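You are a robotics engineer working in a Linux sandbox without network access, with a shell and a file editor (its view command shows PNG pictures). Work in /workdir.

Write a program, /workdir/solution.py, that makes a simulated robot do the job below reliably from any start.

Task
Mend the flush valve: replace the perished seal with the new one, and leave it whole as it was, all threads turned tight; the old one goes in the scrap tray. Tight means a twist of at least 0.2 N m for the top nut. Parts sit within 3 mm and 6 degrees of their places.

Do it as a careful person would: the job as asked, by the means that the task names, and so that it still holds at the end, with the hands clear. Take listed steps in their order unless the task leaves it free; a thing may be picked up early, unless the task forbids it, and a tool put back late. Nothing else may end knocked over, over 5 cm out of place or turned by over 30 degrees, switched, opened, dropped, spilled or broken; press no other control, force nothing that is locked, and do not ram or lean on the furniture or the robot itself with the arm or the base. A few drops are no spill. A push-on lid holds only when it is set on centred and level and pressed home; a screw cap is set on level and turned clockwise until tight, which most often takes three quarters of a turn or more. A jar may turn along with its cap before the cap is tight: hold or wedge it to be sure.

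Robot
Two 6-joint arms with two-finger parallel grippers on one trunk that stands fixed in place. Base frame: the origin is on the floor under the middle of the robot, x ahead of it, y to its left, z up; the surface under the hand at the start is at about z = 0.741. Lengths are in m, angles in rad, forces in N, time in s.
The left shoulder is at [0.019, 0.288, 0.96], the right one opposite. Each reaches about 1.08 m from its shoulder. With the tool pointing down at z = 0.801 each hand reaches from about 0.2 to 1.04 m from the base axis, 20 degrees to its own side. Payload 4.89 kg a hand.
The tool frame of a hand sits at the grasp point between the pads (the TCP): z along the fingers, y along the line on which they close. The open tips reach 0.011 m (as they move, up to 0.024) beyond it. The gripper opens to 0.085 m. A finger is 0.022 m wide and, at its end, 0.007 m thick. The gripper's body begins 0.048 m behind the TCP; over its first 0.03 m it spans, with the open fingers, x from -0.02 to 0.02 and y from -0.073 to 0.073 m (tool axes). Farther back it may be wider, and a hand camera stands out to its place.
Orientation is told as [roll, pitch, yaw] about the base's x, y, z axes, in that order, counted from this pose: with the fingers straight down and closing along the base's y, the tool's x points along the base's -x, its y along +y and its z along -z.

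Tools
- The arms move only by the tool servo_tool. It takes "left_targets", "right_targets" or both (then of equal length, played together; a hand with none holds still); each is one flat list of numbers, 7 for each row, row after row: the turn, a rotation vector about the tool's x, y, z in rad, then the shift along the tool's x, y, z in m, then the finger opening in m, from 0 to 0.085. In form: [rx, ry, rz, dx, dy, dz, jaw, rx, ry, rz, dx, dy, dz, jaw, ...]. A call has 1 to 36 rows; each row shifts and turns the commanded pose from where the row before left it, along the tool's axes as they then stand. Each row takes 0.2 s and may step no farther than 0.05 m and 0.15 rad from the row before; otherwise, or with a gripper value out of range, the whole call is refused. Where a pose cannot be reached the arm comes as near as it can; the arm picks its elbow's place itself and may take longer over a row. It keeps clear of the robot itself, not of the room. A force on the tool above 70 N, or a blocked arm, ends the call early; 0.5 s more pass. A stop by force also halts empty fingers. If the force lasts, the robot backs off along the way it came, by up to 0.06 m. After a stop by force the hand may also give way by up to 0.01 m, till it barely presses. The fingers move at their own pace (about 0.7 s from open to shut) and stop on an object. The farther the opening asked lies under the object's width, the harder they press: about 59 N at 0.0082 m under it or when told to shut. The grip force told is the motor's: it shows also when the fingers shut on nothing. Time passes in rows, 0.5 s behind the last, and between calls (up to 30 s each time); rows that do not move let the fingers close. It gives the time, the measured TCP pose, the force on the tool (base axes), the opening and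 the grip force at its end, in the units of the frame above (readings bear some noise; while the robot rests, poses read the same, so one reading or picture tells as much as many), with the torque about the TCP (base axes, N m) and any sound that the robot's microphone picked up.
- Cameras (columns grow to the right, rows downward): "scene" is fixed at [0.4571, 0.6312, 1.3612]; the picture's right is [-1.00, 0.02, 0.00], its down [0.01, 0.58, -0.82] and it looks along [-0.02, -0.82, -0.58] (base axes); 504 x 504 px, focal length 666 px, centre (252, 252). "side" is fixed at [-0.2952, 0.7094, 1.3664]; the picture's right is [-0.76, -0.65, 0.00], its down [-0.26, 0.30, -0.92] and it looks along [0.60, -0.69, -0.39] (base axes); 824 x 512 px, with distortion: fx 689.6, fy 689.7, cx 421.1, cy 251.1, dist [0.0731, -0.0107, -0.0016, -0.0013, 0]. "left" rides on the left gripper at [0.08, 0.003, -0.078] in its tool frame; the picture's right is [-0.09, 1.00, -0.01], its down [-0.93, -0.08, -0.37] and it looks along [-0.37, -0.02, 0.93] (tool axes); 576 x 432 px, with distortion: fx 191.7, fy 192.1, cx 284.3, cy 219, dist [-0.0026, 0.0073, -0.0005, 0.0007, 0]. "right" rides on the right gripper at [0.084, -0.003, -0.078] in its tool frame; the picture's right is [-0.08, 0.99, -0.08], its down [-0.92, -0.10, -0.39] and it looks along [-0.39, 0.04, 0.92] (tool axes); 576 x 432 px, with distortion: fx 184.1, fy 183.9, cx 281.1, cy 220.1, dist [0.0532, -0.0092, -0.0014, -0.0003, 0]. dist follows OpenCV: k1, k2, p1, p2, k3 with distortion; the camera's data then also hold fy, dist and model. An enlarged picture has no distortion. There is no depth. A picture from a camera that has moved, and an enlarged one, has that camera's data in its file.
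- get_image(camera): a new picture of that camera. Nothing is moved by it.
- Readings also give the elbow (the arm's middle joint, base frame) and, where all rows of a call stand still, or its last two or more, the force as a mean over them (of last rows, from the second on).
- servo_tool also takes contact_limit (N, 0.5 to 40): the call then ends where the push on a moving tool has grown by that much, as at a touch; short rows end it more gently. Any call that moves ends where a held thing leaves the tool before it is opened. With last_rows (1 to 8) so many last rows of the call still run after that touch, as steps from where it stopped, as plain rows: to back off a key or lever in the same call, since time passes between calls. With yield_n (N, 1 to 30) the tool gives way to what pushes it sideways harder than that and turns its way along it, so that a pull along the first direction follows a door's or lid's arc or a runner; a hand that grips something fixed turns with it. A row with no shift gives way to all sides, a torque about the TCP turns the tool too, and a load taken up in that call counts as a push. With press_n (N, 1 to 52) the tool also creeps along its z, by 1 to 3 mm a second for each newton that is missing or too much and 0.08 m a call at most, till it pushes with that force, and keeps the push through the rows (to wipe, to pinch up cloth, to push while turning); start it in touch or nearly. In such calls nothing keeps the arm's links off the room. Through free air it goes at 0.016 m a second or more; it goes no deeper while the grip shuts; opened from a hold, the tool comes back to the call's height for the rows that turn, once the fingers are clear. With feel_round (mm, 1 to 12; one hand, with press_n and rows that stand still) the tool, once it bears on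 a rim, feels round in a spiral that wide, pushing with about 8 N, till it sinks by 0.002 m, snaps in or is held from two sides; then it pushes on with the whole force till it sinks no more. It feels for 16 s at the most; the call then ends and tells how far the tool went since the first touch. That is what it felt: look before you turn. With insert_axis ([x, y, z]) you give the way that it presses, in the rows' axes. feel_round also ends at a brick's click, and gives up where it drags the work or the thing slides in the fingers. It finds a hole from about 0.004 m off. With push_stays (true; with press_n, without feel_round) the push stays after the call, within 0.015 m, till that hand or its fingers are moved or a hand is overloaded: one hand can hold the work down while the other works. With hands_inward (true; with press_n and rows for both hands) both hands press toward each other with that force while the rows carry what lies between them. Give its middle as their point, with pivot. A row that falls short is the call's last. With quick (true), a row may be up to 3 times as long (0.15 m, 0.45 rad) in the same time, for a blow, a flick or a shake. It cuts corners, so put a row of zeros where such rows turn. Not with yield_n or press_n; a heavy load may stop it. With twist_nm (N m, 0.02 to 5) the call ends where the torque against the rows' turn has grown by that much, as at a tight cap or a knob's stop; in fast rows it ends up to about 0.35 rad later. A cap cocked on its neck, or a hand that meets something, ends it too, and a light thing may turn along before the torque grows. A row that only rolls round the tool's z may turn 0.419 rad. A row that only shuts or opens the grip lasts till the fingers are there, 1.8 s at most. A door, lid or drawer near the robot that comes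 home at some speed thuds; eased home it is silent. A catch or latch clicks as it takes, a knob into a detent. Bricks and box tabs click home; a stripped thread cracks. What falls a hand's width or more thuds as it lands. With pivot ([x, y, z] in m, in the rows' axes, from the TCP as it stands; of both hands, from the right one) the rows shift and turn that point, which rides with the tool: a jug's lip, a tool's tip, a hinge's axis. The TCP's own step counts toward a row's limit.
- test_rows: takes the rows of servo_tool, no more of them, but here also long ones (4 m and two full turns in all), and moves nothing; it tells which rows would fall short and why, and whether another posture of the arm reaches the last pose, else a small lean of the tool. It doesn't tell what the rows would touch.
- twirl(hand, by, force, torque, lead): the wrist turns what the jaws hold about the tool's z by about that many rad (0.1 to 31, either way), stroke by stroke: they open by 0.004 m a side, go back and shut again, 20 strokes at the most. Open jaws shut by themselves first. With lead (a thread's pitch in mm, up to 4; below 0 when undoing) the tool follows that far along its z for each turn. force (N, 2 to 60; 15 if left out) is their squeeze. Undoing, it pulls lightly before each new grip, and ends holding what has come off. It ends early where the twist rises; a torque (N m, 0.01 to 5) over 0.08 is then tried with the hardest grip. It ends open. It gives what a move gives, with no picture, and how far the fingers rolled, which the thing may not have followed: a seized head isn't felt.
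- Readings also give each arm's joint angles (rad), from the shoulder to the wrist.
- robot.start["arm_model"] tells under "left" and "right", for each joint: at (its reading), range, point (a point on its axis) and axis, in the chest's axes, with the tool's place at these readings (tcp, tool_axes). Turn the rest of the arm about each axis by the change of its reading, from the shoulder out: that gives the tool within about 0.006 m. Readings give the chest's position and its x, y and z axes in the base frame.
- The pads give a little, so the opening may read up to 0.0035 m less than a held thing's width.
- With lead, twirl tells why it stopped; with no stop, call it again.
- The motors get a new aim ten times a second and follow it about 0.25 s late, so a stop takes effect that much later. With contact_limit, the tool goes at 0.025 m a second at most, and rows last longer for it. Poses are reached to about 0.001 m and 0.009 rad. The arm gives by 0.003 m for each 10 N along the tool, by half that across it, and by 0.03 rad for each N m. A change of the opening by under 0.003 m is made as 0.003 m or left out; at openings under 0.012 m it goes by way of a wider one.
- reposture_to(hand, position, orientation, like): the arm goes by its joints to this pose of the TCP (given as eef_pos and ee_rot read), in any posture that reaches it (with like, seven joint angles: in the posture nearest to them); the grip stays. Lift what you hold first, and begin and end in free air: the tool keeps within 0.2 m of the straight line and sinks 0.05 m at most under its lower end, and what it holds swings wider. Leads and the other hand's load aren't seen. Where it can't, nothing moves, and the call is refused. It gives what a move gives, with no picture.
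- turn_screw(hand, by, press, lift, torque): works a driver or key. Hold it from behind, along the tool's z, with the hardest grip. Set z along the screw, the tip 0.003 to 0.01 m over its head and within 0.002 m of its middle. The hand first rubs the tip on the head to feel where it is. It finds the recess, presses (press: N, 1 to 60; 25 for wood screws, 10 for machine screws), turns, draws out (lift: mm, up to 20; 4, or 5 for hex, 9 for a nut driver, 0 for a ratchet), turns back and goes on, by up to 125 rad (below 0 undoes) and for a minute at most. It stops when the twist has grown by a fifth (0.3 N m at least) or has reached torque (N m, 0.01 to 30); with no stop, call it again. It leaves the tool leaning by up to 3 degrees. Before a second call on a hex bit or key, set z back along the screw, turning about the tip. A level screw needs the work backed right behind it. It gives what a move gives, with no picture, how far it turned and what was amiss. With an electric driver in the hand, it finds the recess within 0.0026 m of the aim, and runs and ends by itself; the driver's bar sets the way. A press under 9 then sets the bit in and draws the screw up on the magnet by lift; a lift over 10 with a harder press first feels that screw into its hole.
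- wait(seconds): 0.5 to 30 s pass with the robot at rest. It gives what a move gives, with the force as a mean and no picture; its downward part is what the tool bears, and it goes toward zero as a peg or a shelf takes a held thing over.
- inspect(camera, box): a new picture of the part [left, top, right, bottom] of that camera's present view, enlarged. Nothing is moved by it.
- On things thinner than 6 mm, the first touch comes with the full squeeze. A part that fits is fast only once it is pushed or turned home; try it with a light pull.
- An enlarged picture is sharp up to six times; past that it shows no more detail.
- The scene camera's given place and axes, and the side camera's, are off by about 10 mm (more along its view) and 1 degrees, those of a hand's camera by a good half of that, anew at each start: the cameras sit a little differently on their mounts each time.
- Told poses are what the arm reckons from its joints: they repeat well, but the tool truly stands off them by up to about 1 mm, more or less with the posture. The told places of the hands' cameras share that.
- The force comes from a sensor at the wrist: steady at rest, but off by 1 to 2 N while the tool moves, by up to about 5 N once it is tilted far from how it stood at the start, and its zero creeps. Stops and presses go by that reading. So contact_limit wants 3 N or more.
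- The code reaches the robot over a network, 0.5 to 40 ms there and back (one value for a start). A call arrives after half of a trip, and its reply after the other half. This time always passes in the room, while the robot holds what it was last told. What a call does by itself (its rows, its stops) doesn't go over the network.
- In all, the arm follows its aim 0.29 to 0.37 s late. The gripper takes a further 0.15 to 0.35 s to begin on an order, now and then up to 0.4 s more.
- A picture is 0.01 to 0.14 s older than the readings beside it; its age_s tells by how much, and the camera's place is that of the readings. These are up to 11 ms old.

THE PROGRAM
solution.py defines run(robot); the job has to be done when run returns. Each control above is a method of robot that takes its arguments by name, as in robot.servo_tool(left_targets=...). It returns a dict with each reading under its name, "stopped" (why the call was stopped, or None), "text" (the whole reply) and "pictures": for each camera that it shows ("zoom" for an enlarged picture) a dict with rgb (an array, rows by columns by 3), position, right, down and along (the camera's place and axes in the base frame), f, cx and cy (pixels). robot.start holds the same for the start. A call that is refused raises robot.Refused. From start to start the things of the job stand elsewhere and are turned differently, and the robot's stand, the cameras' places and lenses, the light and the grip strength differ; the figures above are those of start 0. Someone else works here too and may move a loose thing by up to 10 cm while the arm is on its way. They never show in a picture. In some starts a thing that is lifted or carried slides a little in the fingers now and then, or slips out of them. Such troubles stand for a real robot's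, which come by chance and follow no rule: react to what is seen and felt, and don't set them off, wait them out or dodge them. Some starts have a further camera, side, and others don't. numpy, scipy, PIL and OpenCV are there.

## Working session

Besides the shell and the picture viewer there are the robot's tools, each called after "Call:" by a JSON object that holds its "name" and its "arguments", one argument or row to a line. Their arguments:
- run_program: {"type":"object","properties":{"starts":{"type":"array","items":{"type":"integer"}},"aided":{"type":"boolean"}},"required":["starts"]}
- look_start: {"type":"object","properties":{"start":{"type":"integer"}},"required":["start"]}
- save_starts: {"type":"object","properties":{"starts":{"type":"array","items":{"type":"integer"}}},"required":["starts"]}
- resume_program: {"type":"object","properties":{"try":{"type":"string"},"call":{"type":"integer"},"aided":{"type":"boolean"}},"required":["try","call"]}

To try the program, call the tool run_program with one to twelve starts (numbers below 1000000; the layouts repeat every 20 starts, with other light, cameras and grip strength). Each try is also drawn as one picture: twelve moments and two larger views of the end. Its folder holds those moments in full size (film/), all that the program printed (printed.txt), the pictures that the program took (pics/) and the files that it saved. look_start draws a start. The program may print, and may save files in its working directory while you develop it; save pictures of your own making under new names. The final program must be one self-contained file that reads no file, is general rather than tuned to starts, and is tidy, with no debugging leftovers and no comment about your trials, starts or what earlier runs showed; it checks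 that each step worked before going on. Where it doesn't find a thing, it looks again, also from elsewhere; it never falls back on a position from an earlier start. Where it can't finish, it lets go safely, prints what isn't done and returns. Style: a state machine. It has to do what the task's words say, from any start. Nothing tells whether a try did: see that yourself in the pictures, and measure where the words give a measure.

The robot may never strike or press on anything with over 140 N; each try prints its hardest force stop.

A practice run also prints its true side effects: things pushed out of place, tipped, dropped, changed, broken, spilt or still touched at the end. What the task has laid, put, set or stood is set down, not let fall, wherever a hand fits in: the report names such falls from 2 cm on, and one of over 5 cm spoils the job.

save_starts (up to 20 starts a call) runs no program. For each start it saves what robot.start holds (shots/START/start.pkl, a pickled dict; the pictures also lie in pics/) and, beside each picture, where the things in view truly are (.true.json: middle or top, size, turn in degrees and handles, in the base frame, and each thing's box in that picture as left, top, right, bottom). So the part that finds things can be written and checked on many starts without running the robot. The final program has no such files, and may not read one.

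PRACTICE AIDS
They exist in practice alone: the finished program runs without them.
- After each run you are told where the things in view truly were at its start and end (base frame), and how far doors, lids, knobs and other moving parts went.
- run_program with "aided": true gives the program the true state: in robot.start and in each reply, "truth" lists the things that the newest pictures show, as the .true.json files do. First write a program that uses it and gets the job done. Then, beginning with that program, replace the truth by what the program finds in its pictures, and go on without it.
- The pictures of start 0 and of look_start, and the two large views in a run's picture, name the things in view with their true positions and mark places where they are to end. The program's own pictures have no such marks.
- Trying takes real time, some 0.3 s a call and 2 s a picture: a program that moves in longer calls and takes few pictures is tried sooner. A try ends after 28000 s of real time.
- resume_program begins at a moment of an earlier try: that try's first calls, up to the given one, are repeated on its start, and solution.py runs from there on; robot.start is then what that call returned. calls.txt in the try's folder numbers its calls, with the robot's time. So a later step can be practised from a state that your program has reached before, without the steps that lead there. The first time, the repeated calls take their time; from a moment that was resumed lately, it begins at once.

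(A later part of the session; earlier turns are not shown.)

```bash
cd /workdir; sed -n 672,740p old/src_016/c_job.py; for r in runs/017*; do echo $r; grep -h "pillars" $r/log.txt | tr '\n' ' '; echo; done
```

```text
    def turned(self, part):
        return wrap(part.yaw - self.first_yaws[part.name])

    def bring_back(self, name):
        """Offer a part to the rod turned as it was, or else by whole quarter turns more."""
        hand, handy = self.left, self.heading(self.left, HANDY)
        self.pick(hand, name, HANDY - self.turned(self.parts[name]))
        self.lift_off(hand)
        swing = wrap(hand.pose.heading - self.turned(hand.held) - handy)
        self.offer(handy + (swing if abs(swing) < 1.0 else wrap(swing, np.pi / 2)))

    def fit_tube(self):
        self.bring_back("tube")
        self.lower_over_rod(self.left)
        self.check_seated("tube")

    def fit_housing(self):
        hand = self.left
        for _ in range(3):
            self.bring_back("housing")
            hand.held = see_pillars([self.view_of(self.right, hand.held, 0.004)], hand.held)
            if abs(wrap(self.turned(hand.held), np.pi / 2)) < 0.04:
                break
        self.lower_over_rod(hand)
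        views = self.check_seated("housing")
        self.parts["housing"] = see_pillars(views, self.parts["housing"])
        if abs(wrap(self.turned(self.parts["housing"]), np.pi / 2)) > 0.09:
            raise Setback("the housing is not turned as it was")

    def start_nut(self):
        hand = self.left
        self.pick(hand, "nut")
        self.lift_off(hand)
        self.offer()
        self.make_room(hand)
        back = wrap(hand.aim.heading - hand.neutral(self.base.foot)) - STROKE / 2
        hand.roll(back, hand.aim.place(hand.load.foot))
        hand.tare += hand.push
        if not hand.feel(-0.016 * UP):
            raise Setback("the nut did not meet the rod")
        hand.lift(-0.0015)
        self.parts["nut"] = hand.held
        self.turn_nut(hand, STROKE, twist_nm=0.15)
        if self.nut_lifts_off(hand):
            raise Setback("the nut did not take the thread")

    def tighten_nut(self):
        hand = self.left
        if apart(hand.pose.point, self.base.foot) > 0.01:
            self.approach(hand, "nut", self.heading(hand, 0) - hand.neutral(self.base.foot))
        for _ in range(14):
            self.regrip_nut(hand, -STROKE / 2)
            slack = hand.twist
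            if self.turn_nut(hand, STROKE - 0.3, twist_nm=0.1):
                for _ in range(10):
                    self.turn_nut(hand, 0.05, rest=1)
                    if hand.twist - slack > TIGHT:
                        self.leave(hand, self.seated("nut"))
                        return
        raise Setback("the nut does not come tight")

    def inspect(self):
        self.travel(self.right, self.watch_post())
        self.check_seated("nut")
        self.stand_by(self.left)
        self.check_scrap()
        self.stand_by(self.right)

runs/017_start21
   match see_pillars housing sup 0.56 d[0.4 0.9 0.0] tilt 0.8 ERR[0.1 0.1 -0.5] ttilt 0    match see_pillars housing sup 0.58 d[0.4 0.2 0.0] tilt 0.4 ERR[0.1 -0.1 -0.5] ttilt 0    match see_pillars housing sup 0.58 d[0.8 0.0 0.0] tilt 0.4 ERR[0.4 -0.1 -0.5] ttilt 0    match see_pillars housing sup 0.62 d[-0.6 0.1 0.0] tilt 0.2 ERR[-0.4 -0.1 -0.5] ttilt 0    match see_pillars housing sup 0.53 d[-0.5 0.9 0.0] tilt 0.7 ERR[-0.2 0.1 -0.5] ttilt 0    pillars -42.6 -89.0    match see_pillars housing sup 0.86 d[-1.0 0.8 0.0] tilt 0.1 ERR[0.5 0.8 -0.5] ttilt 0    pillars -43.6 -89.0 
runs/017_start23
   match see_pillars housing sup 0.83 d[-0.1 -0.3 0.0] tilt 0.2 ERR[-0.1 -0.8 1.5] ttilt 0    match see_pillars housing sup 0.71 d[0.0 0.0 0.0] tilt 0.1 ERR[-0.1 -0.7 1.5] ttilt 0    match see_pillars housing sup 0.73 d[-0.1 0.0 0.0] tilt 0.1 ERR[-0.1 -0.7 1.5] ttilt 0    match see_pillars housing sup 0.60 d[-0.2 0.1 0.0] tilt 0.1 ERR[-0.2 -0.6 1.5] ttilt 0    match see_pillars housing sup 0.71 d[0.1 -0.1 0.0] tilt 0.1 ERR[-0.1 -0.7 1.5] ttilt 0    pillars -47.6 -93.0    match see_pillars housing sup 0.87 d[-0.6 0.5 0.0] tilt 0.1 ERR[-0.0 -0.3 1.5] ttilt 0    pillars -46.6 -92.0 
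runs/017_start24
   match see_pillars housing sup 0.78 d[0.0 0.0 0.0] tilt 0.0 ERR[-0.2 0.1 1.0] ttilt 0    match see_pillars housing sup 0.77 d[-0.3 -0.2 0.0] tilt 0.0 ERR[-0.5 -0.1 1.0] ttilt 0    match see_pillars housing sup 0.65 d[0.4 0.0 0.0] tilt 0.3 ERR[0.0 0.2 1.0] ttilt 0    match see_pillars housing sup 0.71 d[0.2 -0.1 0.0] tilt 0.1 ERR[-0.0 0.1 1.0] ttilt 0    match see_pillars housing sup 0.55 d[0.6 -0.5 0.0] tilt 0.5 ERR[0.1 -0.1 1.0] ttilt 0    pillars -35.6 -80.0    match see_pillars housing sup 0.85 d[-0.8 0.5 0.0] tilt 0.1 ERR[-0.6 0.2 1.0] ttilt 0    pillars 53.9 -81.0 
runs/017_start27
   match see_pillars housing sup 0.77 d[-0.1 -0.1 0.0] tilt 0.2 ERR[-1.3 -0.2 1.0] ttilt 0    match see_pillars housing sup 0.85 d[-0.0 -0.0 0.0] tilt 0.0 ERR[-1.3 -0.2 1.0] ttilt 0    match see_pillars housing sup 0.82 d[0.1 -0.0 0.0] tilt 0.1 ERR[-1.2 -0.2 1.0] ttilt 0    match see_pillars housing sup 0.81 d[-0.3 0.1 0.0] tilt 0.1 ERR[-1.5 -0.1 1.0] ttilt 0    match see_pillars housing sup 0.71 d[-0.1 0.3 0.0] tilt 0.4 ERR[-1.3 -0.2 1.0] ttilt 0    pillars -51.2 -97.0    match see_pillars housing sup 0.77 d[0.7 -0.8 0.0] tilt 0.1 ERR[-0.0 -0.2 1.0] ttilt 0    pillars 37.8 -97.0 
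runs/017_start28
   match see_pillars housing sup 0.68 d[-0.1 -0.2 0.0] tilt 0.3 ERR[0.2 -0.7 1.7] ttilt 0    match see_pillars housing sup 0.88 d[0.1 0.0 0.0] tilt 0.1 ERR[0.2 -0.7 1.7] ttilt 0    match see_pillars housing sup 0.70 d[0.1 -0.0 0.0] tilt 0.2 ERR[0.2 -0.7 1.7] ttilt 0    match see_pillars housing sup 0.65 d[0.3 -0.2 0.0] tilt 0.3 ERR[0.3 -0.8 1.7] ttilt 0    match see_pillars housing sup 0.56 d[0.3 -0.3 0.0] tilt 0.2 ERR[0.3 -0.9 1.7] ttilt 0    pillars -47.1 -92.0 
runs/017_start29
   match see_pillars housing sup 0.73 d[-0.0 -0.0 0.0] tilt 0.1 ERR[-0.3 0.4 -0.5] ttilt 0    match see_pillars housing sup 0.84 d[0.3 0.1 0.0] tilt 0.0 ERR[-0.0 0.4 -0.5] ttilt 0    match see_pillars housing sup 0.81 d[-0.0 0.0 0.0] tilt 0.0 ERR[-0.3 0.3 -0.5] ttilt 0    match see_pillars housing sup 0.68 d[-0.2 0.1 0.0] tilt 0.0 ERR[-0.5 0.4 -0.5] ttilt 0    match see_pillars housing sup 0.75 d[0.1 -0.1 0.0] tilt 0.1 ERR[-0.3 0.2 -0.5] ttilt 0    pillars -54.4 -99.0 
runs/017_start31
   match see_pillars housing sup 0.67 d[-0.2 -0.3 0.0] tilt 0.3 ERR[-0.1 -0.8 1.9] ttilt 0    match see_pillars housing sup 0.76 d[0.2 0.1 0.0] tilt 0.2 ERR[-0.1 -0.7 1.9] ttilt 0    match see_pillars housing sup 0.64 d[0.4 -0.0 0.0] tilt 0.2 ERR[0.1 -0.7 1.9] ttilt 0    match see_pillars housing sup 0.61 d[0.3 -0.2 0.0] tilt 0.4 ERR[-0.1 -0.7 1.9] ttilt 0    match see_pillars housing sup 0.61 d[0.4 -0.6 0.0] tilt 0.4 ERR[0.1 -1.0 1.9] ttilt 0    pillars -51.2 -96.0    match see_pillars housing sup 0.88 d[-0.5 0.3 0.0] tilt 0.0 ERR[-0.8 -0.2 1.9] ttilt 0    pillars 37.8 -97.0 
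runs/017_start32
   match see_pillars housing sup 0.54 d[-0.3 -0.4 0.0] tilt 0.4 ERR[-0.8 -0.4 0.9] ttilt 0    match see_pillars housing sup 0.66 d[0.5 0.1 0.0] tilt 0.3 ERR[-0.4 -0.2 0.9] ttilt 0    match see_pillars housing sup 0.58 d[0.7 -0.1 0.0] tilt 0.4 ERR[-0.3 -0.3 0.9] ttilt 0    match see_pillars housing sup 0.54 d[-0.3 0.1 0.0] tilt 0.2 ERR[-0.8 -0.2 0.9] ttilt 0    match see_pillars housing sup 0.62 d[-0.3 0.9 0.0] tilt 0.7 ERR[-0.8 0.0 0.9] ttilt 0    pillars -52.8 -98.0 
runs/017_start33
   match see_pillars housing sup 0.74 d[-0.1 -0.4 0.0] tilt 0.3 ERR[0.1 -0.2 -0.2] ttilt 0    match see_pillars housing sup 0.65 d[0.1 0.1 0.0] tilt 0.0 ERR[0.2 -0.1 -0.2] ttilt 0    match see_pillars housing sup 0.62 d[0.2 0.0 0.0] tilt 0.0 ERR[0.3 -0.0 -0.2] ttilt 0    match see_pillars housing sup 0.64 d[1.0 -0.2 0.0] tilt 0.9 ERR[0.4 -0.1 -0.2] ttilt 0    match see_pillars housing sup 0.65 d[-0.5 0.4 0.0] tilt 0.5 ERR[0.0 0.0 -0.2] ttilt 0    pillars -30.1 -75.0    match see_pillars housing sup 0.61 d[0.1 -0.1 0.0] tilt 0.2 ERR[-0.2 -1.3 -0.2] ttilt 0    pillars -29.6 -75.0 
runs/017_start34
   match see_pillars housing sup 0.67 d[-0.2 -0.2 0.0] tilt 0.1 ERR[0.1 -0.1 -0.2] ttilt 0    match see_pillars housing sup 0.75 d[0.1 0.0 0.0] tilt 0.1 ERR[0.2 0.0 -0.2] ttilt 0    match see_pillars housing sup 0.61 d[0.3 -0.1 0.0] tilt 0.0 ERR[0.5 -0.0 -0.2] ttilt 0    match see_pillars housing sup 0.67 d[-0.2 0.2 0.0] tilt 0.0 ERR[0.1 0.2 -0.2] ttilt 0    match see_pillars housing sup 0.64 d[-0.3 0.7 0.0] tilt 0.5 ERR[0.1 0.3 -0.2] ttilt 0    pillars -55.8 -101.0    match see_pillars housing sup 0.67 d[0.2 -0.3 0.0] tilt 0.2 ERR[-0.8 -0.1 -0.2] ttilt 0    pillars -55.8 -101.0 
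runs/017_start35
   match see_pillars housing sup 0.70 d[0.1 0.2 0.0] tilt 0.1 ERR[0.3 0.4 0.3] ttilt 0    match see_pillars housing sup 0.74 d[0.1 0.0 0.0] tilt 0.1 ERR[0.5 0.3 0.3] ttilt 0    match see_pillars housing sup 0.69 d[0.2 -0.0 0.0] tilt 0.2 ERR[0.3 0.3 0.3] ttilt 0    match see_pillars housing sup 0.66 d[0.0 -0.0 0.0] tilt 0.1 ERR[0.2 0.3 0.3] ttilt 0    match see_pillars housing sup 0.61 d[0.0 -0.0 0.0] tilt 0.1 ERR[0.3 0.2 0.3] ttilt 0    pillars -46.8 -92.0    match see_pillars housing sup 0.71 d[-0.1 0.0 0.0] tilt 0.1 ERR[0.3 0.1 0.3] ttilt 0    pillars 42.2 -93.0 
runs/017_start36
   match see_pillars housing sup 0.88 d[0.2 0.3 0.0] tilt 0.2 ERR[-0.9 0.2 0.5] ttilt 0    match see_pillars housing sup 0.82 d[0.1 0.0 0.0] tilt 0.1 ERR[-0.9 0.1 0.5] ttilt 0    match see_pillars housing sup 0.84 d[0.1 -0.0 0.0] tilt 0.1 ERR[-1.0 0.1 0.5] ttilt 0    match see_pillars housing sup 0.73 d[0.0 -0.0 0.0] tilt 0.0 ERR[-1.0 0.1 0.5] ttilt 0    match see_pillars housing sup 0.77 d[-0.1 0.1 0.0] tilt 0.2 ERR[-1.0 0.1 0.5] ttilt 0    pillars -49.4 -94.0    match see_pillars housing sup 0.82 d[0.6 -0.5 0.0] tilt 0.3 ERR[-0.1 -0.5 0.5] ttilt 0    pillars 40.1 -95.0 
```

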